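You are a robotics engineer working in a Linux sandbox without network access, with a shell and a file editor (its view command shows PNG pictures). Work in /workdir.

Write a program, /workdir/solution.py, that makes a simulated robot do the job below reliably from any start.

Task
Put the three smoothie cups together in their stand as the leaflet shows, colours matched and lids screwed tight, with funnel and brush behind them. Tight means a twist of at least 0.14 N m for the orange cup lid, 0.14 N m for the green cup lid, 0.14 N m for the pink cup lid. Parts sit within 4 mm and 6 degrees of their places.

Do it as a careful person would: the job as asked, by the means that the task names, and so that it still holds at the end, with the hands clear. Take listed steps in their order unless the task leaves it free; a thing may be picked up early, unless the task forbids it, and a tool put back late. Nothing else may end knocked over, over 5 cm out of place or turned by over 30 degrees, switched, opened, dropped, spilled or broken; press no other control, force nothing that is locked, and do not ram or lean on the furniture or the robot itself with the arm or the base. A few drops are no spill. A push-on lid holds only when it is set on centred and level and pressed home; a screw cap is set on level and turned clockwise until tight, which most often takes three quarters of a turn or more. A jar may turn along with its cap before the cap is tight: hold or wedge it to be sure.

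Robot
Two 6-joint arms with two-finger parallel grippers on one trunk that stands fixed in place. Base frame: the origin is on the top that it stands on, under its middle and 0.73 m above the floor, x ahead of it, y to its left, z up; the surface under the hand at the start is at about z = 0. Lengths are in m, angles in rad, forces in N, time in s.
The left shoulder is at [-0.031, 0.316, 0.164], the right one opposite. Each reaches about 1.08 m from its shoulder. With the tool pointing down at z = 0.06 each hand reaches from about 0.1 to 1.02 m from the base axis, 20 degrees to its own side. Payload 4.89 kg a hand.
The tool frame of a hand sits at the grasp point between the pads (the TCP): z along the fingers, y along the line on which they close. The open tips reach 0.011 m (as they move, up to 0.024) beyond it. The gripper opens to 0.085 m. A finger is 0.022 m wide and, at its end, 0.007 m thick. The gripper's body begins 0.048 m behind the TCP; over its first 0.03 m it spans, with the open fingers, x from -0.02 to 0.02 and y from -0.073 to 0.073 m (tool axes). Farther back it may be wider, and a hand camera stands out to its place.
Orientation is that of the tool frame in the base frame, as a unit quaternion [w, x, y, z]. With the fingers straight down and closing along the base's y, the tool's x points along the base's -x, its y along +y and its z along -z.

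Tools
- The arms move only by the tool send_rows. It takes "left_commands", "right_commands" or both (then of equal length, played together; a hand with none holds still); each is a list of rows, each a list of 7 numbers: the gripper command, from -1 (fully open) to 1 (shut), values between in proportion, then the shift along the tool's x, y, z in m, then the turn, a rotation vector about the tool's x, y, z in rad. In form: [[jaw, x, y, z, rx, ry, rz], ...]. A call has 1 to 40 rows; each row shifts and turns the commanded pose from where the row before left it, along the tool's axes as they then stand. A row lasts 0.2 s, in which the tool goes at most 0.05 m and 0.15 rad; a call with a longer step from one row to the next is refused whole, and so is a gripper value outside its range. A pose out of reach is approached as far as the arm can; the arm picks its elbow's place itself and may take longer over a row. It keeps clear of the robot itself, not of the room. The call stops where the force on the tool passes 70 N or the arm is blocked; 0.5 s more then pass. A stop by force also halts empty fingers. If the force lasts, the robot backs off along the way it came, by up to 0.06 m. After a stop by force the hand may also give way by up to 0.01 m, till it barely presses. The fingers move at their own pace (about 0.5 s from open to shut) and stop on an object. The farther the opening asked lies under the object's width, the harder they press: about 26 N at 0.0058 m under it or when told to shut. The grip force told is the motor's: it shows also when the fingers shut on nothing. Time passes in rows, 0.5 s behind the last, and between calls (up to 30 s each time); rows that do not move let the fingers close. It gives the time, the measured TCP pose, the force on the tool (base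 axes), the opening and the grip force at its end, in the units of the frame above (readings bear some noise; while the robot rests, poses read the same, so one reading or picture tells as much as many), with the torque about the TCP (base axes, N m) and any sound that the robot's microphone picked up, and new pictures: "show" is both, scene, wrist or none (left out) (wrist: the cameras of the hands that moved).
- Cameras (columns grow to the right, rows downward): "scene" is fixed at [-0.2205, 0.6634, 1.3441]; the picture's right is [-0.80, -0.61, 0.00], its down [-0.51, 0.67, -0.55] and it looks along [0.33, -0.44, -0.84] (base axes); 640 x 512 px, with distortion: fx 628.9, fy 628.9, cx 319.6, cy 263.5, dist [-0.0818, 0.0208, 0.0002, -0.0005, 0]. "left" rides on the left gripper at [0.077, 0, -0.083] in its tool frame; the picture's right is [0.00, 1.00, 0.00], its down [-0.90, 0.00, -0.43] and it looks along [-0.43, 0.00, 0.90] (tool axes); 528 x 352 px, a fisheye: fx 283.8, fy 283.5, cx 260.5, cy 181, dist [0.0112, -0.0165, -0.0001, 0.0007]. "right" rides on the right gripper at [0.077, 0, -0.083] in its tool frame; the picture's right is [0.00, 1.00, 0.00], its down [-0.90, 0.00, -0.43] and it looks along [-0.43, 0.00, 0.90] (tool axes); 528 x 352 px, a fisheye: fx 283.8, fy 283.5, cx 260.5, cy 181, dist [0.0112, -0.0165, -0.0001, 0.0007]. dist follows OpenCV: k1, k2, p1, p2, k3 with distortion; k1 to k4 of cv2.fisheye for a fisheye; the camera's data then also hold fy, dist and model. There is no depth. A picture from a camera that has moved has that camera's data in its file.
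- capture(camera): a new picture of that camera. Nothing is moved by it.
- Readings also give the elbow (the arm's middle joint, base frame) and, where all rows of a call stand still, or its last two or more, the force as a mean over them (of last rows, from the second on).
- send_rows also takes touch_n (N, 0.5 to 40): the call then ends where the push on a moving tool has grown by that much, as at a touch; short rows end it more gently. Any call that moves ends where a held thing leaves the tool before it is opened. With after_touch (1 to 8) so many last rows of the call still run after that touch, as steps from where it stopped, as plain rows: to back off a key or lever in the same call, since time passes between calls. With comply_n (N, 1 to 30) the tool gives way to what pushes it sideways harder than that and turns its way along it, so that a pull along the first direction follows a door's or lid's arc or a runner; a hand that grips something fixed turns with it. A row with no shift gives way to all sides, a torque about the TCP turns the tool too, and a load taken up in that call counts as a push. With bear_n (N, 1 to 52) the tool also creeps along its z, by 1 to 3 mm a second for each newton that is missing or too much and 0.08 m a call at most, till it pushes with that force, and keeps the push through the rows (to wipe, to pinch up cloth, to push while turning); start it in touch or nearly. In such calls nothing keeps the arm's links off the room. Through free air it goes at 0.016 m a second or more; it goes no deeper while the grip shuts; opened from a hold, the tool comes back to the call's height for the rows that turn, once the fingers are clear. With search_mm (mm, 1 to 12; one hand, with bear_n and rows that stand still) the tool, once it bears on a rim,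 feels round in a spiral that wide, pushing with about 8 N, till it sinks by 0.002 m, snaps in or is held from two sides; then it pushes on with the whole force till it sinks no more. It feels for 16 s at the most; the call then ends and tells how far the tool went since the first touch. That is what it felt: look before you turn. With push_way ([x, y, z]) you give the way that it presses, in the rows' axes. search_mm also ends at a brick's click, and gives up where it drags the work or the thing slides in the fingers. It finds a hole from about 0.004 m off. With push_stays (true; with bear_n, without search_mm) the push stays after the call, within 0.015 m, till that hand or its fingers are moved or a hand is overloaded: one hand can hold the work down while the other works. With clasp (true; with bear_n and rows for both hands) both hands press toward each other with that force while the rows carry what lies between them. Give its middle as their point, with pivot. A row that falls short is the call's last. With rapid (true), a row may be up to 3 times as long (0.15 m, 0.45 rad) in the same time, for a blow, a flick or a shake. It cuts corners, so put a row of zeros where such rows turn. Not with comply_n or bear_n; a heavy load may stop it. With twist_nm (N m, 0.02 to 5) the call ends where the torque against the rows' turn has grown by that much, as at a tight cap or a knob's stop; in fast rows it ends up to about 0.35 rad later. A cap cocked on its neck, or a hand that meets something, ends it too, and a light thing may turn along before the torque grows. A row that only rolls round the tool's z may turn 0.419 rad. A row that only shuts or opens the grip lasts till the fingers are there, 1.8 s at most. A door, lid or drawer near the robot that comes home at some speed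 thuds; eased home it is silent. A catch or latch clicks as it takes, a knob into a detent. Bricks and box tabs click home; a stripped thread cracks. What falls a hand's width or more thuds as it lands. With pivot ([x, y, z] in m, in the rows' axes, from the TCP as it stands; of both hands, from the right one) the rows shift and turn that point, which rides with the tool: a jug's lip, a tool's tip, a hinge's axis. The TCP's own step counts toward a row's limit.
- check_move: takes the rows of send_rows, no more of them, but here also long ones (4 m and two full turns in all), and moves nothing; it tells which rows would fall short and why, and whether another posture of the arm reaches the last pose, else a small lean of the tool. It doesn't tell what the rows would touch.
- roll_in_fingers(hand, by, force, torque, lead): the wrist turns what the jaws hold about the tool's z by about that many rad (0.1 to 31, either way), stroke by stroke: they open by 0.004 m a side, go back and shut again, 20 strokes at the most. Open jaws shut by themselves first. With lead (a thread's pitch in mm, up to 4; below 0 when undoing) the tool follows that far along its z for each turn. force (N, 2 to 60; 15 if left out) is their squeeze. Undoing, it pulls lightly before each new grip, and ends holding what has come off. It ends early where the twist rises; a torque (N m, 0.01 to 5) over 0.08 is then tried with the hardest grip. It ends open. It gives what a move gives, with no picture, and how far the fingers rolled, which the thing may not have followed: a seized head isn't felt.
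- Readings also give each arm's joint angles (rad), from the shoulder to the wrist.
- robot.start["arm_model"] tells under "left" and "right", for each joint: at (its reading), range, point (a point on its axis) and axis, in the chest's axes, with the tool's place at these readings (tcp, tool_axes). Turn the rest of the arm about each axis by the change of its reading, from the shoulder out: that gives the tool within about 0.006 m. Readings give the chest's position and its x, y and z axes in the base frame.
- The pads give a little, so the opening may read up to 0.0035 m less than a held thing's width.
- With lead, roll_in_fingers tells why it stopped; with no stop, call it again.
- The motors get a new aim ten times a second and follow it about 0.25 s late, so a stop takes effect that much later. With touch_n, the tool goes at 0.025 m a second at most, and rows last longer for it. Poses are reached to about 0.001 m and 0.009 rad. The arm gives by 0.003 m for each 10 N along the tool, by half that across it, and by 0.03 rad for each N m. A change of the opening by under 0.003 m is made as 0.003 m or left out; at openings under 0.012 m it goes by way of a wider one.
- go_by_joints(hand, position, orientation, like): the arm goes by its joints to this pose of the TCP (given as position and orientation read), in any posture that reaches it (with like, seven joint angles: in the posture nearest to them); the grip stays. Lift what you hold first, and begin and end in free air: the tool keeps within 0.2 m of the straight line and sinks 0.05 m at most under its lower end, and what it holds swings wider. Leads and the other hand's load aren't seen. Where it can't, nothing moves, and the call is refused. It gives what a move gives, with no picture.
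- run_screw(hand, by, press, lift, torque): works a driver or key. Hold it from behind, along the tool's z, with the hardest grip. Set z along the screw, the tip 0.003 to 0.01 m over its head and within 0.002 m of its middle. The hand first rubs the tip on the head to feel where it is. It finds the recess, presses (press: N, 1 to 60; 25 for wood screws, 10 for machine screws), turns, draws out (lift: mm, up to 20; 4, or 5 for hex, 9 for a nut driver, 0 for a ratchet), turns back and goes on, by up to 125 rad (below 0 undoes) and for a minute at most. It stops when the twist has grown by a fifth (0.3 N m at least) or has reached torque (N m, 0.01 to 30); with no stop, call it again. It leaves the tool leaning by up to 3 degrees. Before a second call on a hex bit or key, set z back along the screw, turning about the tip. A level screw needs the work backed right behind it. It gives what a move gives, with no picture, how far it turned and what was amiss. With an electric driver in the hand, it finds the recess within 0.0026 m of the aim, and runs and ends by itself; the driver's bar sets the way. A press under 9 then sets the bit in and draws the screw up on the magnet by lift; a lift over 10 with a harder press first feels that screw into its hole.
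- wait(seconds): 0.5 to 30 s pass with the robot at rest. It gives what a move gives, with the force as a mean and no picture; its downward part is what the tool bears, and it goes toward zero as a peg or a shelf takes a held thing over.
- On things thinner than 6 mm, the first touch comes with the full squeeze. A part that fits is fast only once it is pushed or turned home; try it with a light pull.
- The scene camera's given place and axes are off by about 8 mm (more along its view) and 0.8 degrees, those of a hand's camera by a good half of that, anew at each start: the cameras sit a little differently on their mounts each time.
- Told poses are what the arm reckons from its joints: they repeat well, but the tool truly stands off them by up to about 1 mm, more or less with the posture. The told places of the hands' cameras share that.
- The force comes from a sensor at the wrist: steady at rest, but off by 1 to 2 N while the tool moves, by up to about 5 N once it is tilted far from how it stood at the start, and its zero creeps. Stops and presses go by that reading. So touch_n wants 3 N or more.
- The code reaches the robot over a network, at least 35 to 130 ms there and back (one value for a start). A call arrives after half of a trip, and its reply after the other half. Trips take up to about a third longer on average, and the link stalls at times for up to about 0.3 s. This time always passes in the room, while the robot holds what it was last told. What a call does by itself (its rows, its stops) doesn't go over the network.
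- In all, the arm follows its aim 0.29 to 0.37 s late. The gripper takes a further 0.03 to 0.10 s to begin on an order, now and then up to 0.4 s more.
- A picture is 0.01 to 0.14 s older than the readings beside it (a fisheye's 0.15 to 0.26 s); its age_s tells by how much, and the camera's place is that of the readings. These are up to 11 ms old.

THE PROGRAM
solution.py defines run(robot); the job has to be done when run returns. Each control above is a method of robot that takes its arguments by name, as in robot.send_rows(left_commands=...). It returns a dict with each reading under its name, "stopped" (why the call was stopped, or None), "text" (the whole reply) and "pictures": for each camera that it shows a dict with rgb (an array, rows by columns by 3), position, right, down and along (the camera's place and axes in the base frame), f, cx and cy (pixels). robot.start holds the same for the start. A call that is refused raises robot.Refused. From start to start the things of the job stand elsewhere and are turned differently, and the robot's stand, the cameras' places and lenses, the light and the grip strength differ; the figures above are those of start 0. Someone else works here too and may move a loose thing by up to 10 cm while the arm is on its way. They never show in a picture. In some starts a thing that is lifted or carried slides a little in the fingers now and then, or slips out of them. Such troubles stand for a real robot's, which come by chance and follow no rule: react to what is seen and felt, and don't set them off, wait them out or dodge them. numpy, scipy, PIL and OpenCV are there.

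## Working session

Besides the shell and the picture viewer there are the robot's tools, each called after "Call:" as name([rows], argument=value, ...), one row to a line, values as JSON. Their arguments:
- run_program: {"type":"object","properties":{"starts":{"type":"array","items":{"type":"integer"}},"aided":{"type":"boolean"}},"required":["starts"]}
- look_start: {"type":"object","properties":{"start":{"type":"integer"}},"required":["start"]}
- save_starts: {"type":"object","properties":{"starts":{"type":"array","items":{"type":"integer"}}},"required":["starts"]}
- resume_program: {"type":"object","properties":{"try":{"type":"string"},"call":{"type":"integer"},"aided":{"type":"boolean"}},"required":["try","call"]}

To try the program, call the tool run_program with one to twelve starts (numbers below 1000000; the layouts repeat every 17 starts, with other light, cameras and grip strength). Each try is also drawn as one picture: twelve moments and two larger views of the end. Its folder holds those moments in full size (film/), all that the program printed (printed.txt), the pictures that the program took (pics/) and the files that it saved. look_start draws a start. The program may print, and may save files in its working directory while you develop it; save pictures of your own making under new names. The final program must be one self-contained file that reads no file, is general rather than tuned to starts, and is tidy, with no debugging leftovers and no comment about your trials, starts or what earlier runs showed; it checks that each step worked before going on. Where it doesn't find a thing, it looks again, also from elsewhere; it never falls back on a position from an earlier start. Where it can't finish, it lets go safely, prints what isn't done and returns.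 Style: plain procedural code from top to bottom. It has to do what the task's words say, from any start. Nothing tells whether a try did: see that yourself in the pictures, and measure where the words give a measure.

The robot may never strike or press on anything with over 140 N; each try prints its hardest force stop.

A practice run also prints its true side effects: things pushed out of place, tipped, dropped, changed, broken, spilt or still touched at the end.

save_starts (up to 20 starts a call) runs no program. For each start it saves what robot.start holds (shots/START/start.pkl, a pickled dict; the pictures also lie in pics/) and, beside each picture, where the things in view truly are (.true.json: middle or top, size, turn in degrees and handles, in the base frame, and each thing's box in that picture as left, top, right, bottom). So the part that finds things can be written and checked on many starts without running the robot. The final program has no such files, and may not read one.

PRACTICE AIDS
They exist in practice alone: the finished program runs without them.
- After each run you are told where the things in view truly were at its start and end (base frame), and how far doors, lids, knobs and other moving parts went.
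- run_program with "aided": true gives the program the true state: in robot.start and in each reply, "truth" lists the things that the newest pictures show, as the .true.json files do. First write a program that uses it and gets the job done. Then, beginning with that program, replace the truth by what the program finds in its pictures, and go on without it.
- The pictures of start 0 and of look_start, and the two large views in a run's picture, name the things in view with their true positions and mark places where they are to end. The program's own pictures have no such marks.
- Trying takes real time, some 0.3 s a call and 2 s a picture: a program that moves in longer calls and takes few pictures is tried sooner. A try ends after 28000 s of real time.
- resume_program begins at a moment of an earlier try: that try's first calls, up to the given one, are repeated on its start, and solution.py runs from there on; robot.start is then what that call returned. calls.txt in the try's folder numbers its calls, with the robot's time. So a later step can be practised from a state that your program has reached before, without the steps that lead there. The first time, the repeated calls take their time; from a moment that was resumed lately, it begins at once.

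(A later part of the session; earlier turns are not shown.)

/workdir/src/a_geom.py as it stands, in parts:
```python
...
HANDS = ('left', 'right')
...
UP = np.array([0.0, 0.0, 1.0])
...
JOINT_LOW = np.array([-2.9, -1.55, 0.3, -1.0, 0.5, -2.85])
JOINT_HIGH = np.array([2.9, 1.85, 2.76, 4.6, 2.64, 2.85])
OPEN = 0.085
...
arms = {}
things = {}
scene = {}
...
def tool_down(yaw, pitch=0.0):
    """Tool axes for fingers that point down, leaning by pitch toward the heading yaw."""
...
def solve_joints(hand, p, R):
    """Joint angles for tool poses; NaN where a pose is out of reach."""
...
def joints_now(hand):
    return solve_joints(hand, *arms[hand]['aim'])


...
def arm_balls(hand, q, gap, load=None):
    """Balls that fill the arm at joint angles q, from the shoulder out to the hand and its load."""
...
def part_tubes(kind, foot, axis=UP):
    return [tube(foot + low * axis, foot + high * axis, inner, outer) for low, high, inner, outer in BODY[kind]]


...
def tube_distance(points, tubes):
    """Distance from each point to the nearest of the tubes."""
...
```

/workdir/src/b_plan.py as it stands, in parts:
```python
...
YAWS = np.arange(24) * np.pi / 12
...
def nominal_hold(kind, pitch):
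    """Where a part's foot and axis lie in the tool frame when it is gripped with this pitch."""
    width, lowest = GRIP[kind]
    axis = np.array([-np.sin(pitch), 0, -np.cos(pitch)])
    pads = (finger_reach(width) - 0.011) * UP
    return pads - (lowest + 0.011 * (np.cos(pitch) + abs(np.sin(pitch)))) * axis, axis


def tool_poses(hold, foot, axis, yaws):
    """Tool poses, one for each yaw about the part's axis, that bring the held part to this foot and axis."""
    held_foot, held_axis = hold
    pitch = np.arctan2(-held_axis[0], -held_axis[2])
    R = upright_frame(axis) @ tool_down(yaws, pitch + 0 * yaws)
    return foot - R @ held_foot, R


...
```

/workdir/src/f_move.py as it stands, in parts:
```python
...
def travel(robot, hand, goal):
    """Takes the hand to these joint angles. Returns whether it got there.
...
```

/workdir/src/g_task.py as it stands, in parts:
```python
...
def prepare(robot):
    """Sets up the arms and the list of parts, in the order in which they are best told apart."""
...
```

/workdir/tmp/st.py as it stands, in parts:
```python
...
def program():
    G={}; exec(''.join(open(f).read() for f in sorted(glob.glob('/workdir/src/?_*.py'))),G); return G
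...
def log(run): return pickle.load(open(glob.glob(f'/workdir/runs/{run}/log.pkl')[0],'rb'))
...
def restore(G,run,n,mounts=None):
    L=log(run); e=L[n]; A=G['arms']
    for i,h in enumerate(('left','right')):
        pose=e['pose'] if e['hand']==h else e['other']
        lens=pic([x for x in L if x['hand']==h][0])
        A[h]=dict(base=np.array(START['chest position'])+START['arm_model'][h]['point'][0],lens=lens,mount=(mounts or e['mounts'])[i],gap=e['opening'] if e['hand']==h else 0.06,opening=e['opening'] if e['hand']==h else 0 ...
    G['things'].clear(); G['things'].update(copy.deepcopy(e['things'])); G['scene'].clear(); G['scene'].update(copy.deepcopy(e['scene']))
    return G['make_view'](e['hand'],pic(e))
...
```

View /workdir/runs/020_start53/film.png

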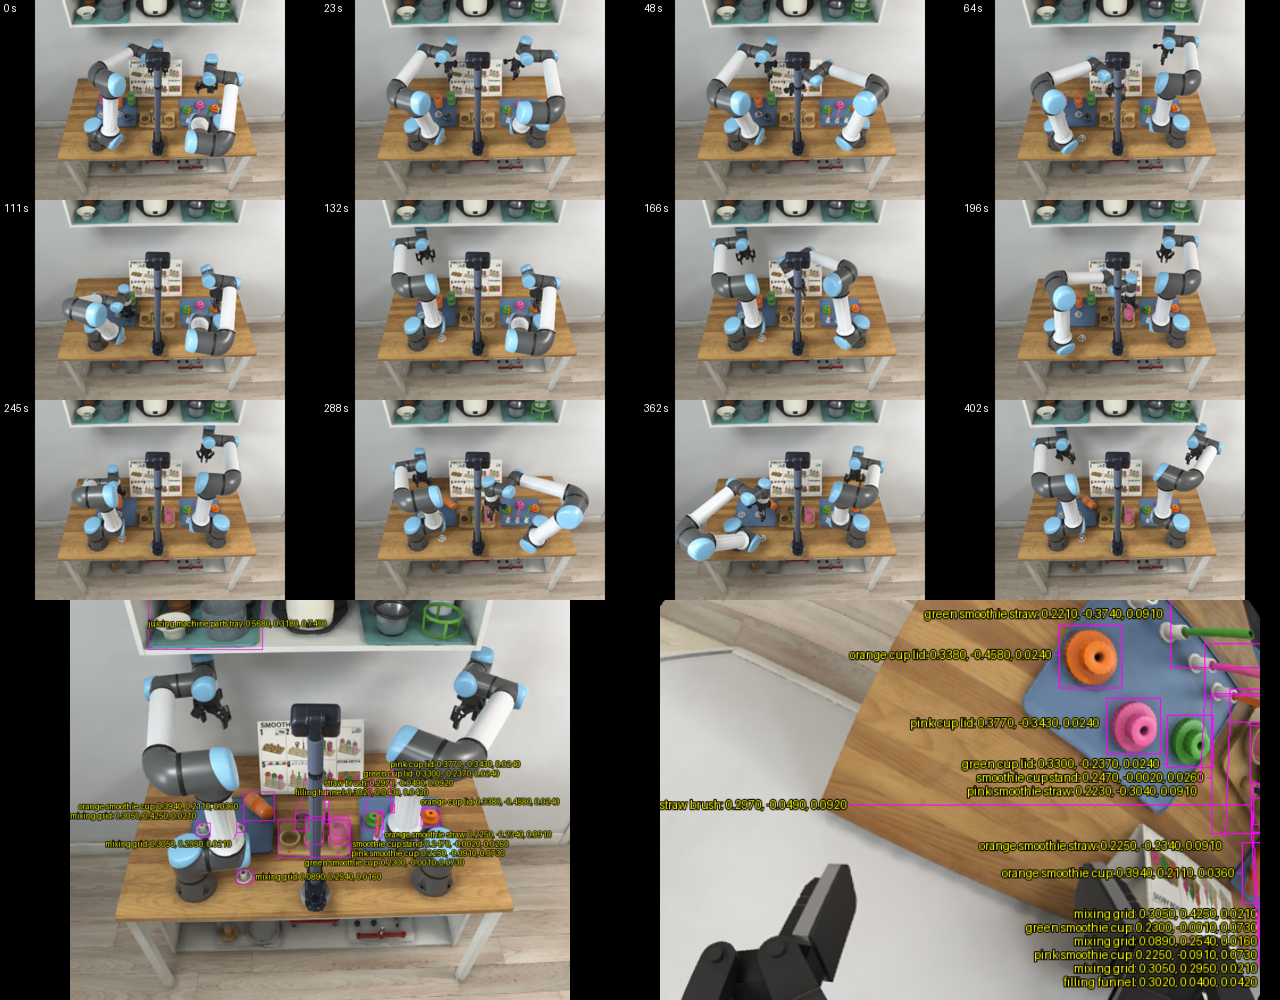

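```bash
cd /workdir && export OMP_NUM_THREADS=1 && sed -n '/^move_part third grid/,/take  -> True/p' runs/020_start27/trace.txt | grep "#\|plan_tr\|travel r" | cut -c1-150; echo; sed -n '/^move_part third grid/,$p' runs/020_start44/trace.txt | grep " l x\|plan_tr\|r x4" | cut -c1-150 | head -16;  cat > tmp/dbg.py <<'E'
import sys; sys.path.insert(0,'/workdir/tmp')
from st import *
G=program(); run='020_start53'; L=log(run); globals().update(G)
for n,e in enumerate(L):
    if e['hand']=='right' and n>12:
        restore(G,run,n); q=joints_now('right'); c,r=arm_balls('right',q,OPEN); T=[t for k in ('pink straw','green straw') for t in part_tubes('straw',things[k]['foot'])]
        d=(tube_distance(c,T)-r)[:14].min()
        if d<0.02: print(n,q[:3].round(2),round(d,4),[t['centre'] for t in e['truth'] if 'pink smoothie straw' in t['name']])
q=solve_joints('right',np.array([0.5069,-0.5642,0.353]),tool_down(0.0)); c,r=arm_balls('right',q,OPEN); print(q.round(2),(tube_distance(c,T)-r)[:14].round(3))
E
python tmp/dbg.py
```

```text
  plan_transfer third grid [0.4264 0.0535 0.1070] 0.023 () -> ((left,-0.750,4.712,5.760),M)  0.2s
      #181 t317 l x20  at [0.0916, 0.3057, 0.0895] err [0.2, 0.2, 1.9] F [1.7, -0.6, 0.1] gap 0.0303  
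    #182 t318 l x2  at [0.0916, 0.3057, 0.0894] err [0.2, 0.2, 1.8] F [1.6, -0.4, -0.1] gap 0.0852  
    #184 t319 l x1  at [0.0919, 0.3052, 0.0874] err [-0.1, -0.2, -0.2] F [1.5, -0.4, -0.2] gap 0.0852  
    #185 t320 l x4  at [0.0918, 0.3055, 0.0786] err [-0.2, 0.1, 39.0] F [1.8, -0.1, 0.6] gap 0.0852  
    #186 t321 l x2  at [0.0917, 0.3056, 0.0785] err [-0.1, 0.1, -0.1] F [1.8, -0.1, 0.7] gap 0.0852  
    #187 t322 l x2  at [0.0916, 0.3055, 0.1262] err [-0.2, 0.0, -0.4] F [1.5, -0.7, -0.4] gap 0.0852  
    #188 t324 l x2  at [0.0916, 0.3055, 0.1261] err [-0.2, 0.0, -0.5] F [1.7, -0.7, -0.4] gap 0.0852  
  plan_transfer third grid [0.4264 0.0535 0.1070] 0.023 ((left,-0.750,4.712,5.760)) -> ((left,0.750,1.833,5.760),M)  0.3s
      #190 t333 l x40  at [0.1018, 0.299, 0.1163] err [0.5, 0.7, 0.7] F [1.3, 0.5, -0.1] gap 0.0852  
      #191 t334 l x1  at [0.0944, 0.3066, 0.0885] err [0.3, 0.8, 0.9] F [1.0, 0.5, 0.5] gap 0.0852  
    #192 t335 l x2  at [0.0942, 0.3067, 0.0884] err [0.1, 0.9, 0.8] F [1.3, 0.3, 0.5] gap 0.0852  
    #194 t336 l x1  at [0.0948, 0.3059, 0.0877] err [0.6, -0.1, 0.1] F [1.2, 0.8, -0.1] gap 0.0852  
    #195 t338 l x4  at [0.0939, 0.3062, 0.0391] err [-0.3, 0.2, -0.5] F [0.8, 0.4, 0.4] gap 0.0852  
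    #196 t340 l x2  at [0.0939, 0.3062, 0.039] err [-0.3, 0.2, -0.6] F [0.8, 0.2, 0.9] gap 0.0213  
    #198 t341 l x2  at [0.1031, 0.2767, 0.0505] err [0.5, -0.8, -0.5] F [2.1, 0.4, -0.1] gap 0.0213  

  plan_transfer third grid [0.4254 0.0525 0.1070] 0.023 () -> ((right,0.600,1.571,0.524),M)  1.4s
  #217 t353 l x34  at [0.091, 0.8882, 0.3541] err [2.6, 0.0, 1.1] F [0.8, 0.3, 0.1] gap 0.0305  
    #222 t363 r x4  at [0.0911, 0.3088, 0.0843] err [-0.5, 0.3, 43.7] F [-0.2, 0.1, 1.5] gap 0.0848  
  plan_transfer third grid [0.4254 0.0525 0.1070] 0.023 ((right,0.600,1.571,0.524)) -> (None,None)  0.8s
    #227 t369 l x1  at [0.0909, 0.888, 0.3543] err [2.5, -0.2, 1.3] F [0.6, 0.1, 0.1] gap 0.0305  
    #229 t377 l x1  at [0.091, 0.8879, 0.3543] err [2.6, -0.3, 1.3] F [0.7, 0.0, 0.3] gap 0.0305  
  plan_transfer third grid [0.4254 0.0525 0.1070] 0.023 ((right,0.600,1.571,0.524)) -> ((right,0.600,1.571,1.047),M)  1.4s
    #234 t389 r x4  at [0.0917, 0.3086, 0.0838] err [0.3, 0.3, 43.2] F [-0.2, 0.1, 1.3] gap 0.0848  
  plan_transfer third grid [0.4254 0.0525 0.1070] 0.023 ((right,0.600,1.571,0.524),(right,0.600,1.571,1.047)) -> (None,None)  0.8s
    #239 t394 l x1  at [0.0909, 0.888, 0.3543] err [2.5, -0.2, 1.3] F [0.7, -0.1, 0.1] gap 0.0305  
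    #241 t402 l x1  at [0.0911, 0.8879, 0.3543] err [2.7, -0.3, 1.3] F [0.5, 0.0, 0.1] gap 0.0305  
  plan_transfer third grid [0.4254 0.0525 0.1070] 0.023 ((right,0.600,1.571,0.524),(right,0.600,1.571,1.047)) -> ((right,0.600,1.571,1.047),M)  1.4s
    #246 t413 r x4  at [0.0916, 0.3084, 0.0846] err [0.5, 0.2, 44.0] F [-0.3, 0.1, 1.3] gap 0.0848  
  plan_transfer third grid [0.4254 0.0525 0.1070] 0.023 ((right,0.600,1.571,0.524),(right,0.600,1.571,1.047),(right,0.600,1.571,1.047)) -> (None,None)
    #251 t418 l x1  at [0.091, 0.8879, 0.3543] err [2.6, -0.3, 1.3] F [0.6, -0.1, 0.0] gap 0.0305  
    #253 t426 l x1  at [0.091, 0.8879, 0.3543] err [2.6, -0.3, 1.3] F [0.7, 0.0, 0.1] gap 0.0305  Traceback (most recent call last):
  File "/workdir/tmp/dbg.py", line 6, in <module>
    restore(G,run,n); q=joints_now('right'); c,r=arm_balls('right',q,OPEN); T=[t for k in ('pink straw','green straw') for t in part_tubes('straw',things[k]['foot'])]
    ~~~~~~~^^^^^^^^^
  File "/workdir/tmp/st.py", line 11, in restore
    L=log(run); e=L[n]; A=G['arms']
  File "/workdir/tmp/st.py", line 6, in log
    def log(run): return pickle.load(open(glob.glob(f'/workdir/runs/{run}/log.pkl')[0],'rb'))
                                          ~~~~~~~~~~~~~~~~~~~~~~~~~~~~~~~~~~~~~~~~~^^^
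IndexError: list index out of range
```

```bash
cd /workdir && export OMP_NUM_THREADS=1 && sed -i "s/G=program(); run='020_start53'; L=log(run); globals().update(G)/G=program(); globals().update(G); run='020_start53'; L=log(run)/" tmp/dbg.py && python tmp/dbg.py; grep -l check_move runs/*/solution.py | head; cat src/a_geom.py src/b_plan.py src/d_see.py src/e_parts.py src/f_move.py src/g_task.py > solution.py; cat >> solution.py <<'E'

import pickle
def run(robot):
    prepare(robot); scene.update(floor=0, leaflet=(0.488, 0.18, 0.225))
    for h in HANDS: arms[h]['least_pan'] = -np.pi
    out = []
    foot = np.array([0.092, 0.315, 0])
    travel(robot, 'left', solve_joints('left', np.array([0.2, 0.2, 0.2]), tool_down(0.0)))
    for pitch in (0.45, -0.45, 0.6, -0.6, 0.75, -0.75, 0.9, -0.9):
        for yaw in YAWS:
            p, R = tool_poses(nominal_hold('grid', pitch), foot, UP, yaw)
            if R[1, 2] < 0.25: continue
            q = solve_joints('left', p, R)
            if not (np.all(q > JOINT_LOW) and np.all(q < JOINT_HIGH)): continue
            for gap in (OPEN, 0.044):
                chunk = [arms['left']['aim'], (p + [0.06, -0.08, 0.1], R), (p + 0.048 * UP, R), (p, R)]
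                rows = [[1 - 2 * gap / OPEN, *(R0.T @ (p1 - p0)), *Rotation.from_matrix(R0.T @ R1).as_rotvec()] for (p0, R0), (p1, R1) in zip(chunk, chunk[1:])]
                r = robot.check_move(left_commands=np.array(rows).tolist())
                out.append((pitch, yaw, gap, {k: v for k, v in r.items() if k != 'pictures'}))
    pickle.dump(out, open('chk.pkl', 'wb')); print(len(out), out[0][3].keys())
E
```

```text
18 [-0.54 -0.49  2.25] 0.0174 [[0.223, -0.303, 0.091]]
19 [-0.54 -0.51  2.24] 0.0171 [[0.223, -0.303, 0.091]]
66 [-0.57 -0.78  2.47] 0.014 [[0.223, -0.304, 0.091]]
68 [-0.6  -0.44  2.24] 0.0098 [[0.224, -0.304, 0.091]]
[-0.6  -0.1   1.65  1.55  1.57 -0.6 ] [0.06  0.046 0.028 0.009 0.029 0.039 0.068 0.106 0.148 0.192 0.236 0.282
 0.328 0.374]
runs/010_start0/solution.py
runs/013_start10/solution.py
runs/014_start10/solution.py
runs/015_start10/solution.py
```

Call:
run_program(starts=[44], aided=true)

```text
start 44: the program ran to its end; ended at 7 s after 73 calls; force stops 0; side effects: none; picture: runs/021_start44/film.png
truly, at the start (base frame, m): smoothie cup stand middle [0.335, 0.066, 0.026], turned 3.0 degrees; orange smoothie cup middle [0.411, 0.415, 0.063], turned -91.0 degrees; mixing grid middle [0.313, 0.527, 0.021], turned -91.0 degrees; orange smoothie straw middle [0.22, -0.124, 0.091], turned -95.0 degrees; green smoothie cup middle [0.409, 0.315, 0.063], turned -91.0 degrees; mixing grid middle [0.092, 0.315, 0.016], turned 179.0 degrees; green smoothie straw middle [0.207, -0.264, 0.091], turned -95.0 degrees; pink smoothie cup middle [0.413, 0.515, 0.063], turned -91.0 degrees; mixing grid middle [0.31, 0.397, 0.021], turned -91.0 degrees; pink smoothie straw middle [0.213, -0.194, 0.091], turned -95.0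 degrees; filling funnel middle [0.254, 0.318, 0.032], turned -91.0 degrees; straw brush middle [0.2, -0.333, 0.082], turned -95.0 degrees; orange cup lid middle [0.305, -0.343, 0.024], turned -95.0 degrees; green cup lid middle [0.324, -0.134, 0.024], turned -95.0 degrees; pink cup lid middle [0.364, -0.243, 0.024], turned -95.0 degrees; smoothie cup parts tray middle [0.336, 0.417, 0.005], turned -91.0 degrees
truly, at the end (base frame, m): smoothie cup stand middle [0.335, 0.066, 0.026], turned 3.0 degrees; orange smoothie cup middle [0.411, 0.415, 0.063], turned -91.0 degrees; mixing grid middle [0.313, 0.527, 0.021], turned -91.0 degrees; orange smoothie straw middle [0.22, -0.124, 0.091], turned -95.0 degrees; green smoothie cup middle [0.409, 0.315, 0.063], turned -91.0 degrees; mixing grid middle [0.092, 0.315, 0.016], turned 179.0 degrees; green smoothie straw middle [0.207, -0.264, 0.091], turned -95.0 degrees; pink smoothie cup middle [0.413, 0.515, 0.063], turned -91.0 degrees; mixing grid middle [0.31, 0.397, 0.021], turned -91.0 degrees; pink smoothie straw middle [0.213, -0.194, 0.091], turned -95.0 degrees; filling funnel middle [0.254, 0.318, 0.032], turned -91.0 degrees; straw brush middle [0.2, -0.333, 0.082], turned -95.0 degrees; orange cup lid middle [0.305, -0.343, 0.024], turned -95.0 degrees; green cup lid middle [0.324, -0.134, 0.024], turned -95.0 degrees; pink cup lid middle [0.364, -0.243, 0.024], turned -95.0 degrees; smoothie cup parts tray middle [0.336, 0.417, 0.005], turned -91.0 degrees
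72 dict_keys(['stopped', 'text', 'left hand would fall short', 'truth'])
```

```bash
cd /workdir && ls && wc -l src/* && cat build.sh && cat src/a_geom.py
```

```text
build.sh
e1.py
e2.py
e3.py
e4.py
e5.py
kin0.py
lib0.py
old
pics
runs
shots
solution.py
src
start0
tmp
vis0.py
  263 src/a_geom.py
  189 src/b_plan.py
  301 src/d_see.py
  156 src/e_parts.py
  114 src/f_move.py
  427 src/g_task.py
 1450 total
#!/bin/sh
cd /workdir
cat src/a_geom.py src/b_plan.py src/d_see.py src/e_parts.py src/f_move.py src/g_task.py > solution.py
[ "$1" = dev ] && cat tmp/trace.py >> solution.py
wc -l solution.py
import numpy as np
import cv2
from scipy.optimize import least_squares, linear_sum_assignment
from scipy.spatial.transform import Rotation

HANDS = ('left', 'right')
OTHER = {'left': 'right', 'right': 'left'}
SIDE = {'left': -1, 'right': 1}
COLOURS = ('orange', 'green', 'pink')
UP = np.array([0.0, 0.0, 1.0])

# The arms. Joints: pan, lift, elbow, wrist flex, wrist swing, wrist roll.
UPPER_ARM, FOREARM, WRIST_SIDE, WRIST_LINK, HAND_LENGTH = 0.425, 0.392, 0.134, 0.1, 0.242
JOINT_LOW = np.array([-2.9, -1.55, 0.3, -1.0, 0.5, -2.85])
JOINT_HIGH = np.array([2.9, 1.85, 2.76, 4.6, 2.64, 2.85])
OPEN = 0.085

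# The room: wall, shelf above the table, camera mast (from, to, radius).
WALL_X, SHELF_X, SHELF_Z = 0.72, 0.36, 0.715
MAST = [((0, 0, 0), (0, 0, 0.09), 0.05), ((0.05, 0, 0.09), (-0.12, 0, 0.09), 0.035),
        ((0, 0, 0.1), (-0.17, 0, 0.76), 0.03), ((-0.2, 0, 0.85), (-0.04, 0, 0.85), 0.1)]

# The parts, upright, as tubes (from height, to height, inner radius, outer radius).
BODY = {'cup': [(0.048, 0.115, 0.03, 0.033), (0, 0.048, 0, 0.029)],
        'grid': [(0, 0.004, 0, 0.0285), (0, 0.032, 0, 0.011)],
        'lid': [(0, 0.016, 0, 0.037), (0, 0.038, 0, 0.0216)],
        'funnel': [(0.03, 0.054, 0.024, 0.029), (0, 0.03, 0, 0.02)],
        'straw': [(0, 0.172, 0, 0.0055)],
        'brush': [(0, 0.09, 0, 0.0058), (0.114, 0.154, 0, 0.005)],
        'holder': [(0, 0.045, 0.0063, 0.011), (0, 0.003, 0.0063, 0.016)]}
THIN = ('straw', 'brush')
# How a part is held: its width there, and how far above its foot the fingertips stay.
GRIP = {'cup': (0.066, 0.092), 'grid': (0.022, 0.014), 'lid': (0.043, 0.019),
        'funnel': (0.058, 0.038), 'straw': (0.011, 0.143), 'brush': (0.0115, 0.058)}
# Height of a part's foot where it enters its seat, and where it rests in it.
ENTRY = {'cup': 0.041, 'grid': 0.13, 'lid': 0.13, 'funnel': 0.042, 'straw': 0.156, 'brush': 0.051}
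SEATED = {'cup': 0.015, 'grid': 0.107, 'lid': 0.123, 'funnel': 0.015, 'straw': 0.021, 'brush': 0.015}
# Places on the stand (along it, toward its back).
RINGS = ((0.09, -0.017), (0.0, -0.017), (-0.09, -0.017))
PEG, SOCKET = (0.045, 0.053), (-0.045, 0.053)

arms = {}
things = {}
scene = {}


# ---------------------------------------------------------------- geometry

def unit(v):
    return v / np.linalg.norm(v, axis=-1, keepdims=True)


def heading(angle):
    return np.stack([np.cos(angle), np.sin(angle), np.zeros_like(angle)], -1)


def upright_frame(axis):
    """A rotation that takes the vertical to this axis."""
    across = np.cross(UP, axis)
    if np.linalg.norm(across) < 1e-6:
        return np.diag([1.0, np.sign(axis[2]), np.sign(axis[2])])
    return Rotation.from_rotvec(unit(across) * np.arccos(np.clip(axis[2], -1, 1))).as_matrix()


def tool_down(yaw, pitch=0.0):
    """Tool axes for fingers that point down, leaning by pitch toward the heading yaw."""
    ahead = heading(np.asarray(yaw, float))
    pitch = np.asarray(pitch, float)[..., None]
    z = np.sin(pitch) * ahead - np.cos(pitch) * UP
    x = -np.cos(pitch) * ahead - np.sin(pitch) * UP
    return np.stack([x, np.cross(z, x), z], -1)


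def on_stand(place, z, stand=None):
    x, y, angle = scene['stand'] if stand is None else stand
    return np.array([x, y, z]) + place[0] * heading(angle + np.pi / 2) + place[1] * heading(angle)


def height_of(kind):
    return max(top for _, top, _, _ in BODY[kind])


# ---------------------------------------------------------------- kinematics

def solve_joints(hand, p, R):
    """Joint angles for tool poses; NaN where a pose is out of reach."""
    side, z = SIDE[hand], R[..., 2]
    wrist = p - HAND_LENGTH * z - arms[hand]['base']
    with np.errstate(invalid='ignore', divide='ignore'):
        pan = np.arctan2(wrist[..., 1], wrist[..., 0])
        pan = pan - side * np.arcsin(WRIST_SIDE / np.hypot(wrist[..., 0], wrist[..., 1]))
        ahead = heading(pan)
        inward = side * np.cross(UP, ahead)
        link = unit(side * np.cross(z, inward))
        end = wrist - WRIST_LINK * link
        out, up = np.sum(end * ahead, -1), end[..., 2]
        elbow = np.arccos((out ** 2 + up ** 2 - UPPER_ARM ** 2 - FOREARM ** 2) / (2 * UPPER_ARM * FOREARM))
        lift = np.arctan2(out, up) - np.arctan2(FOREARM * np.sin(elbow), UPPER_ARM + FOREARM * np.cos(elbow))
        droop = np.arctan2(-link[..., 2], np.sum(link * ahead, -1))
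        roll = np.arctan2(np.sum(np.cross(-link, R[..., 0]) * z, -1), -np.sum(link * R[..., 0], -1))
        return np.stack([side * pan, lift, elbow, lift + elbow - droop,
                         np.arccos(np.sum(z * inward, -1)), side * roll], -1)


def arm_frames(hand, q):
    """Tool pose, and the points and directions along the arm, for joint angles q."""
    side = SIDE[hand]
    ahead = heading(side * q[..., 0])
    inward = side * np.cross(UP, ahead)
    lift, bend, flex, swing, roll = (q[..., i, None] for i in range(1, 6))
    elbow = arms[hand]['base'] + UPPER_ARM * (np.sin(lift) * ahead + np.cos(lift) * UP)
    end = elbow + FOREARM * (np.sin(lift + bend) * ahead + np.cos(lift + bend) * UP)
    droop = lift + bend - flex
    link = np.cos(droop) * ahead - np.sin(droop) * UP
    z = np.cos(swing) * inward - np.sin(swing) * (np.sin(droop) * ahead + np.cos(droop) * UP)
    x = -np.cos(roll) * link - side * np.sin(roll) * np.cross(z, link)
    p = end + WRIST_SIDE * inward + WRIST_LINK * link + HAND_LENGTH * z
    return p, np.stack([x, np.cross(z, x), z], -1), (inward, elbow, end, link)


def joints_now(hand):
    return solve_joints(hand, *arms[hand]['aim'])


def finger_reach(gap):
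    """How far the fingertips stand out beyond the TCP."""
    return np.sqrt(0.0572 ** 2 - (gap / 2 - 0.005) ** 2) - 0.0322


# ---------------------------------------------------------------- clearance

SHOULDER_BALLS, WRIST_BALLS, LIMB_BALLS = 14, 28, 37


def hand_balls(gap):
    """Balls (x, y, z, radius) in the tool frame that fill the gripper and its camera."""
    tip, half = finger_reach(gap), gap / 2
    balls = [(0.08, 0, -0.098, 0.021), (0.05, 0, -0.115, 0.012), (-0.043, 0, -0.093, 0.019),
             (-0.043, 0, -0.112, 0.019), (0, 0, -0.125, 0.04), (0, 0, -0.155, 0.041), (0, 0, -0.185, 0.041)]
    for s in (-1, 1):
        balls += [(x, s * (half + 0.0035), tip - 0.003, 0.004) for x in (-0.008, 0, 0.008)]
        balls += [(x, s * (half + 0.006), tip - back, 0.007) for x in (-0.005, 0.005) for back in (0.013, 0.023, 0.034)]
        balls += [(0, s * (half + 0.018), tip - 0.052, 0.015), (0, s * (half / 2 + 0.036), tip / 2 - 0.066, 0.017),
                  (0, s * 0.055, tip - 0.094, 0.016), (0, s * 0.025, -0.09, 0.024)]
        balls += [(x, s * 0.01, -0.06, 0.013) for x in (-0.008, 0.008)]
    return np.array(balls)


def load_balls(kind, foot, axis):
    """Balls in the tool frame that outline a held part."""
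    frame, balls = upright_frame(axis), []
    for low, high, _, radius in BODY[kind]:
        if radius < 0.012:
            centres = np.arange(low + 0.005, high, 0.012)[:, None] * UP
        else:
            rim = heading(np.arange(10) * np.pi / 5) * (radius - 0.006)
            centres = np.vstack([rim + z * UP for z in np.arange(low + 0.006, max(high, 0.007), 0.025)])
        balls += [(*(foot + frame @ c), 0.008) for c in centres]
    return np.array(balls)


def arm_balls(hand, q, gap, load=None):
    """Balls that fill the arm at joint angles q, from the shoulder out to the hand and its load."""
    p, R, (inward, elbow, end, link) = arm_frames(hand, q)
    base = arms[hand]['base'] + 0 * p
    wrist = p - HAND_LENGTH * R[..., 2]
    limbs = [(base + 0.06 * inward, base + 0.158 * inward, 0.061, 4),
             (base + 0.138 * inward, elbow + 0.138 * inward, 0.052, 10),
             (elbow + 0.02 * inward, elbow + 0.15 * inward, 0.062, 4),
             (elbow + 0.007 * inward, end + 0.007 * inward, 0.042, 10),
             (end - 0.015 * inward, end + 0.127 * inward, 0.044, 4),
             (wrist - 0.115 * link, wrist - 0.03 * link, 0.044, 3),
             (wrist - 0.02 * R[..., 2], wrist + 0.02 * R[..., 2], 0.044, 2)]
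    centres = [a + t * (b - a) for a, b, _, n in limbs for t in np.linspace(0, 1, n)]
    radii = [r for _, _, r, n in limbs for _ in range(n)]
    own = hand_balls(gap) if load is None else np.vstack([hand_balls(gap), load])
    carried = p[..., None, :] + own[:, :3] @ np.swapaxes(R, -1, -2)
    return np.concatenate([np.stack(centres, -2), carried], -2), np.concatenate([radii, own[:, 3]])


def other_arm_balls(hand):
    other = OTHER[hand]
    return arm_balls(other, joints_now(other), arms[other]['opening'])


def tube(start, end, inner, outer):
    start, end = np.array(start, float), np.array(end, float)
    return (*start, *unit(end - start), np.linalg.norm(end - start), inner or -1.0, outer)


def part_tubes(kind, foot, axis=UP):
    return [tube(foot + low * axis, foot + high * axis, inner, outer) for low, high, inner, outer in BODY[kind]]


def stand_tubes(stand):
    tubes = [tube(on_stand(at, 0, stand), on_stand(at, 0.041, stand), 0.0302, 0.038) for at in RINGS]
    tubes += [tube(on_stand(PEG, 0, stand), on_stand(PEG, 0.042, stand), 0, 0.0131),
              tube(on_stand(SOCKET, 0, stand), on_stand(SOCKET, 0.051, stand), 0, 0.014)]
    return tubes + [tube(on_stand((u, 0), 0, stand), on_stand((u, 0), 0.015, stand), 0, 0.085) for u in (-0.06, 0, 0.06)]


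def obstacles(without=()):
    """Everything known on the table, as tubes."""
    tubes = [piece for thing in things.values() if 'holder' in thing for piece in part_tubes('holder', thing['holder'])]
    if 'stand' in scene and 'stand' not in without:
        tubes += stand_tubes(scene['stand'])
    for name, thing in things.items():
        if name not in without and thing['foot'] is not None:
            tubes += part_tubes(thing['kind'], thing['foot'], thing['axis'])
    return tubes


def tube_distance(points, tubes):
    """Distance from each point to the nearest of the tubes."""
    if not tubes:
        return np.ones(points.shape[:-1])
    tubes = np.array(tubes)
    along = points @ tubes[:, 3:6].T - np.sum(tubes[:, :3] * tubes[:, 3:6], 1)
    square = np.sum(points ** 2, -1)[..., None] - 2 * points @ tubes[:, :3].T + np.sum(tubes[:, :3] ** 2, 1)
    radial = np.sqrt(np.maximum(square - along ** 2, 0))
    a = np.maximum(-along, along - tubes[:, 6])
    r = np.maximum(radial - tubes[:, 8], tubes[:, 7] - radial)
    return (np.hypot(np.maximum(a, 0), np.maximum(r, 0)) + np.minimum(np.maximum(a, r), 0)).min(-1)


def ball_distance(centres, radii, others, other_radii):
    """The narrowest gap between two sets of balls."""
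    square = (np.sum(centres ** 2, -1)[..., None] + np.sum(others ** 2, -1)[..., None, :]
              - 2 * centres @ np.swapaxes(others, -1, -2))
    return (np.sqrt(np.maximum(square, 0)) - radii[:, None] - other_radii).min((-1, -2))


def leaflet_distance(points):
    """Distance to the wedge that the leaning leaflet fills."""
    x, y, half_width = scene['leaflet']
    face = (x - points[..., 0]) * 0.89 + points[..., 2] * 0.45
    return np.maximum(np.maximum(face, points[..., 2] - 0.268), np.abs(points[..., 1] - y) - half_width)


def spare_room(hand, q, gap, tubes, margin, load=None, other_arm=None):
    """Room left beyond the safety margins for each row of joint angles; below zero is too close."""
    valid = np.all((q > JOINT_LOW) & (q < JOINT_HIGH), -1) & (q[..., 0] > arms[hand]['least_pan'])
    room = np.full(valid.shape, -1.0)
    if not valid.any():
        return room
    centres, radii = arm_balls(hand, q[valid], gap, load)
    limb = np.arange(len(radii)) < LIMB_BALLS
    x, z = centres[..., 0], centres[..., 2]
    free = np.minimum(tube_distance(centres, tubes), leaflet_distance(centres)) - np.where(limb, 0.006, margin)
    free = np.minimum(free, np.minimum(WALL_X - x, np.maximum(SHELF_X - x, SHELF_Z - z)) - 0.015)
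    free = np.minimum(free, z - np.where(limb, 0, scene['floor']) - margin + 0.002)
    mast = [tube(a, b, 0, r) for a, b, r in MAST]
    columns = [tube(arms[h]['base'] * [1, 1, 0], arms[h]['base'] + 0.06 * UP, 0, 0.066) for h in (hand, OTHER[hand])]
    flange = tube(arms[hand]['base'] * [1, 1, 0], arms[hand]['base'] * [1, 1, 0.5], 0, 0.08)
    free = np.minimum(free, tube_distance(centres, mast + columns[1:]) - 0.03) - radii
    outer, outer_radii = centres[:, WRIST_BALLS:], radii[WRIST_BALLS:]
    own = np.minimum(ball_distance(outer, outer_radii, centres[:, :SHOULDER_BALLS], radii[:SHOULDER_BALLS]) - 0.035,
                     (tube_distance(outer, [columns[0], flange]) - outer_radii).min(-1) - 0.02)
    free = np.minimum(free.min(-1), own)
    if other_arm is not None:
        free = np.minimum(free, ball_distance(centres, radii, *other_arm) - 0.04)
    room[valid] = free
    return room
```

```bash
cd /workdir && cat src/b_plan.py
```

```text
# ---------------------------------------------------------------- planning

TRAVEL_MARGIN, WORK_MARGIN, CRUISE_Z = 0.014, 0.001, 0.25
YAWS = np.arange(24) * np.pi / 12
PITCHES = np.array([0, 0.15, -0.15, 0.3, -0.3, 0.45, -0.45, 0.6, -0.6, 0.75, -0.75])


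def joint_path(hand, stops):
    """Joint angles from stop to stop, close enough together to be one row apart."""
    path = [stops[0][None]]
    for a, b in zip(stops, stops[1:]):
        p, R, _ = arm_frames(hand, np.linspace(a, b, 21))
        shift = np.linalg.norm(np.diff(p, axis=0), axis=1).max()
        turn = Rotation.from_matrix(np.swapaxes(R[:-1], 1, 2) @ R[1:]).magnitude().max()
        rows = int(20 * max(shift / 0.036, turn / 0.12, np.abs(b - a).max() / 20 / 0.16)) + 1
        path.append(np.linspace(a, b, rows + 1)[1:])
    return np.vstack(path)


def detours(hand, start, goal):
    """Lists of stops to try between two postures: at various heights (a long way goes high), then scattered ones."""
    (p0, p1), (R0, R1), _ = arm_frames(hand, np.array([start, goal]))
    far = np.linalg.norm((p1 - p0)[:2]) > 0.12
    for z in sorted([0, *np.arange(min(p0[2], p1[2]) + 0.04, 0.47, 0.03)], key=lambda z: far and z < CRUISE_Z):
        yield [solve_joints(hand, np.array([p[0], p[1], z]), R) for p, R in ((p0, R0), (p1, R1)) if p[2] < z]
    scatter = np.random.default_rng(0)
    for _ in range(80):
        yield [solve_joints(hand, p + scatter.uniform([-0.1, -0.15, 0], [0.2, 0.15, max(0.42 - p[2], 0.02)]), R)
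               for p, R in ((p0, R0), (p1, R1))]


def find_route(hand, start, goal, gap, tubes, load=None, other_arm=None):
    """A clear joint path, or None. Close to its ends it may be as tight as they are."""

    def room(q):
        return spare_room(hand, q, gap, tubes, TRAVEL_MARGIN, load, other_arm)

    at_start, at_goal = np.minimum(room(np.array([start, goal])), 0) - 0.001
    for stops in detours(hand, start, goal):
        if not np.isfinite(stops).all():
            continue
        path = joint_path(hand, [start, *stops, goal])
        fine = np.linspace(path[:-1], path[1:], 3, endpoint=False, axis=1).reshape(-1, 6)
        p = arm_frames(hand, fine)[0]
        allowed = np.minimum(at_start * (np.linalg.norm(p - p[0], axis=1) < 0.08),
                             at_goal * (np.linalg.norm(p - p[-1], axis=1) < 0.08))
        if np.all(room(fine) >= allowed - 0.001):
            return path
    return None


def pan_range(hand, tubes, pan):
    """How far the shoulder can swing either way from this pan before its housing meets something."""
    pans = np.arange(-2.9, 2.9, 0.02)
    housing = arms[hand]['base'] + 0.158 * SIDE[hand] * np.cross(UP, heading(SIDE[hand] * pans))
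    blocked = pans[(tube_distance(housing, tubes) < 0.066) & (np.abs(pans - pan) > 0.1)]
    return blocked[blocked < pan].max(initial=-np.pi), blocked[blocked > pan].min(initial=np.pi)


def rest_postures(hand, tubes):
    """Raised postures that the arm can take; first those with a short swing to its own side and little leaning back."""
    now = joints_now(hand)
    postures = np.array([[pan, lift, elbow, lift + elbow, np.pi / 2, np.clip(now[5], -2.8, 2.8)]
                         for pan in np.arange(-1.8, 0.7, 0.15)
                         for lift, elbow in ((-0.1, 1.65), (-0.45, 1.95), (-0.8, 2.05), (-0.8, 1.6), (-0.5, 1.0))])
    low, high = pan_range(hand, tubes, now[0])
    postures = postures[(postures[:, 0] > low) & (postures[:, 0] < high)]
    postures = postures[spare_room(hand, postures, arms[hand]['gap'], tubes, TRAVEL_MARGIN) > 0]
    pan, flex = postures[:, 0], postures[:, 3]
    return postures[np.argsort(np.abs(pan - now[0]) + 2 * np.maximum(pan + 0.1, 0) - flex)]


def route_to_any(hand, postures, tubes):
    """A path round the other arm to one of these postures, trying one of each shape on either side; or None."""
    shapes = np.column_stack([postures[:, 1:3], postures[:, 0] > joints_now(hand)[0]])
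    for posture in postures[np.sort(np.unique(shapes, axis=0, return_index=True)[1])]:
        path = find_route(hand, joints_now(hand), posture, arms[hand]['gap'], tubes, None, other_arm_balls(hand))
        if path is not None:
            return path
    return None


def parking_route(hand, busy_joints, tubes):
    """The path that takes this arm out of the way of the other one's postures; None if there is none."""
    centres, radii = arm_balls(OTHER[hand], busy_joints, OPEN)
    swept = centres.reshape(-1, 3), np.tile(radii + 0.02, len(busy_joints))
    now, gap = joints_now(hand), arms[hand]['gap']
    if ball_distance(*arm_balls(hand, now, gap), *swept) > 0.04:
        return now[None]
    postures = rest_postures(hand, tubes)
    return route_to_any(hand, postures[ball_distance(*arm_balls(hand, postures, gap), *swept) > 0.04], tubes)


def nominal_hold(kind, pitch):
    """Where a part's foot and axis lie in the tool frame when it is gripped with this pitch."""
    width, lowest = GRIP[kind]
    axis = np.array([-np.sin(pitch), 0, -np.cos(pitch)])
    pads = (finger_reach(width) - 0.011) * UP
    return pads - (lowest + 0.011 * (np.cos(pitch) + abs(np.sin(pitch)))) * axis, axis


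def tool_poses(hold, foot, axis, yaws):
    """Tool poses, one for each yaw about the part's axis, that bring the held part to this foot and axis."""
    held_foot, held_axis = hold
    pitch = np.arctan2(-held_axis[0], -held_axis[2])
    R = upright_frame(axis) @ tool_down(yaws, pitch + 0 * yaws)
    return foot - R @ held_foot, R


def beside_base(foot):
    """The direction away from the arm's base that this place is close to; zero if it is close to neither."""
    ways = [(foot - arm['base']) * [1, 1, 0] for arm in arms.values()]
    return sum((unit(way) for way in ways if np.linalg.norm(way) < 0.14), np.zeros(3))


def pick_gap(kind, foot):
    """The opening with which a part is approached; wide open fingers stay farther from a base behind it."""
    return OPEN if beside_base(foot).any() else min(GRIP[kind][0] + 0.022, OPEN)


def release_gap(kind):
    return GRIP[kind][0] + (0.008 if kind == 'grid' else 0.012)


def hover_rise(kind):
    """How far the hand rises from its grip till the fingertips are well above the part."""
    return height_of(kind) - GRIP[kind][1] + 0.03


def pose_costs(hand, kind, hold, foot, axis, gap, rise, tubes, pans):
    """For each yaw, how awkward it is to come straight down to the part at this place; inf if it can't be done."""
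    p, R = tool_poses(hold, foot, axis, YAWS)
    q = solve_joints(hand, p + np.linspace(0, rise, 4)[:, None, None] * UP, R)
    room = spare_room(hand, q, gap, tubes, WORK_MARGIN).min(0)
    own_room = spare_room(hand, q, gap, part_tubes(kind, foot, axis), WORK_MARGIN).min(0)
    possible = (np.minimum(room, own_room) > 0) & (np.abs(q[-1, :, 5] - q[0, :, 5]) < 1.5)
    possible &= (q[0, :, 0] > pans[0]) & (q[0, :, 0] < pans[1])
    stretch = np.maximum(1.0 - q[0, :, 2], 0)
    return np.where(possible, 25 * np.maximum(0.016 - room, 0) + 0.04 * np.abs(q[0, :, 5]) + stretch, np.inf)


def transfer_options(name, target, depth, tubes, pan=None):
    """Ways (cost, hand, pitch, yaw at the part, yaw at the target) to move a part into a seat this deep, best first."""
    kind, foot, axis = (things[name][key] for key in ('kind', 'foot', 'axis'))
    options = []
    for hand in HANDS:
        pans = pan_range(hand, tubes, joints_now(hand)[0] if pan is None else pan)
        for pitch in PITCHES:
            hold = nominal_hold(kind, pitch)
            take = pose_costs(hand, kind, hold, foot, axis, pick_gap(kind, foot), hover_rise(kind), tubes, pans)
            if np.isinf(take).all():
                continue
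            rise = max(depth + 0.02, hover_rise(kind))
            give = pose_costs(hand, kind, hold, target, UP, release_gap(kind), rise, tubes, pans)
            effort = abs(pitch) + np.linalg.norm(foot - arms[hand]['base'])
            options += [(take[i] + give[j] + effort, hand, pitch, YAWS[i], YAWS[j])
                        for i, j in zip(np.argsort(take)[:3], np.argsort(give)[:3]) if take[i] + give[j] < np.inf]
    return sorted(options)


def first_lift(kind, foot):
    """How a part is lifted before it is carried off: out of its holder, or away from a base beside it."""
    away = beside_base(foot)
    return 0.06 * UP if kind in THIN else 0.03 * away + 0.012 * UP if away.any() else 0.03 * UP


def plan_transfer(name, target, depth, failed=()):
    """The best way to move a part for which there are clear paths, with the other arm's way aside."""
    kind, foot, axis = (things[name][key] for key in ('kind', 'foot', 'axis'))
    tubes = obstacles([name])
    options = [option[1:] for option in transfer_options(name, target, depth, tubes)]
    for hand, pitch, take_yaw, give_yaw in sorted(options, key=failed.count)[:15]:
        hold = nominal_hold(kind, pitch)
        p, R = tool_poses(hold, foot, axis, take_yaw)
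        hover, low, lifted = solve_joints(hand, np.array([p + hover_rise(kind) * UP, p, p + first_lift(kind, foot)]), R)
        p, R = tool_poses(hold, target, UP, give_yaw)
        above, seated = solve_joints(hand, np.array([p + (depth + 0.02) * UP, p]), R)
        approach = find_route(hand, joints_now(hand), hover, min(arms[hand]['gap'], pick_gap(kind, foot)), obstacles())
        if approach is None or not np.isfinite(lifted).all():
            continue
        carry = find_route(hand, lifted, above, GRIP[kind][0], tubes, load_balls(kind, *hold))
        if carry is None:
            continue
        aside = parking_route(OTHER[hand], np.vstack([approach[::2], carry[::2], hover, low, above, seated]), obstacles())
        if aside is not None:
            return (hand, pitch, take_yaw, give_yaw), aside
    return None, None
```

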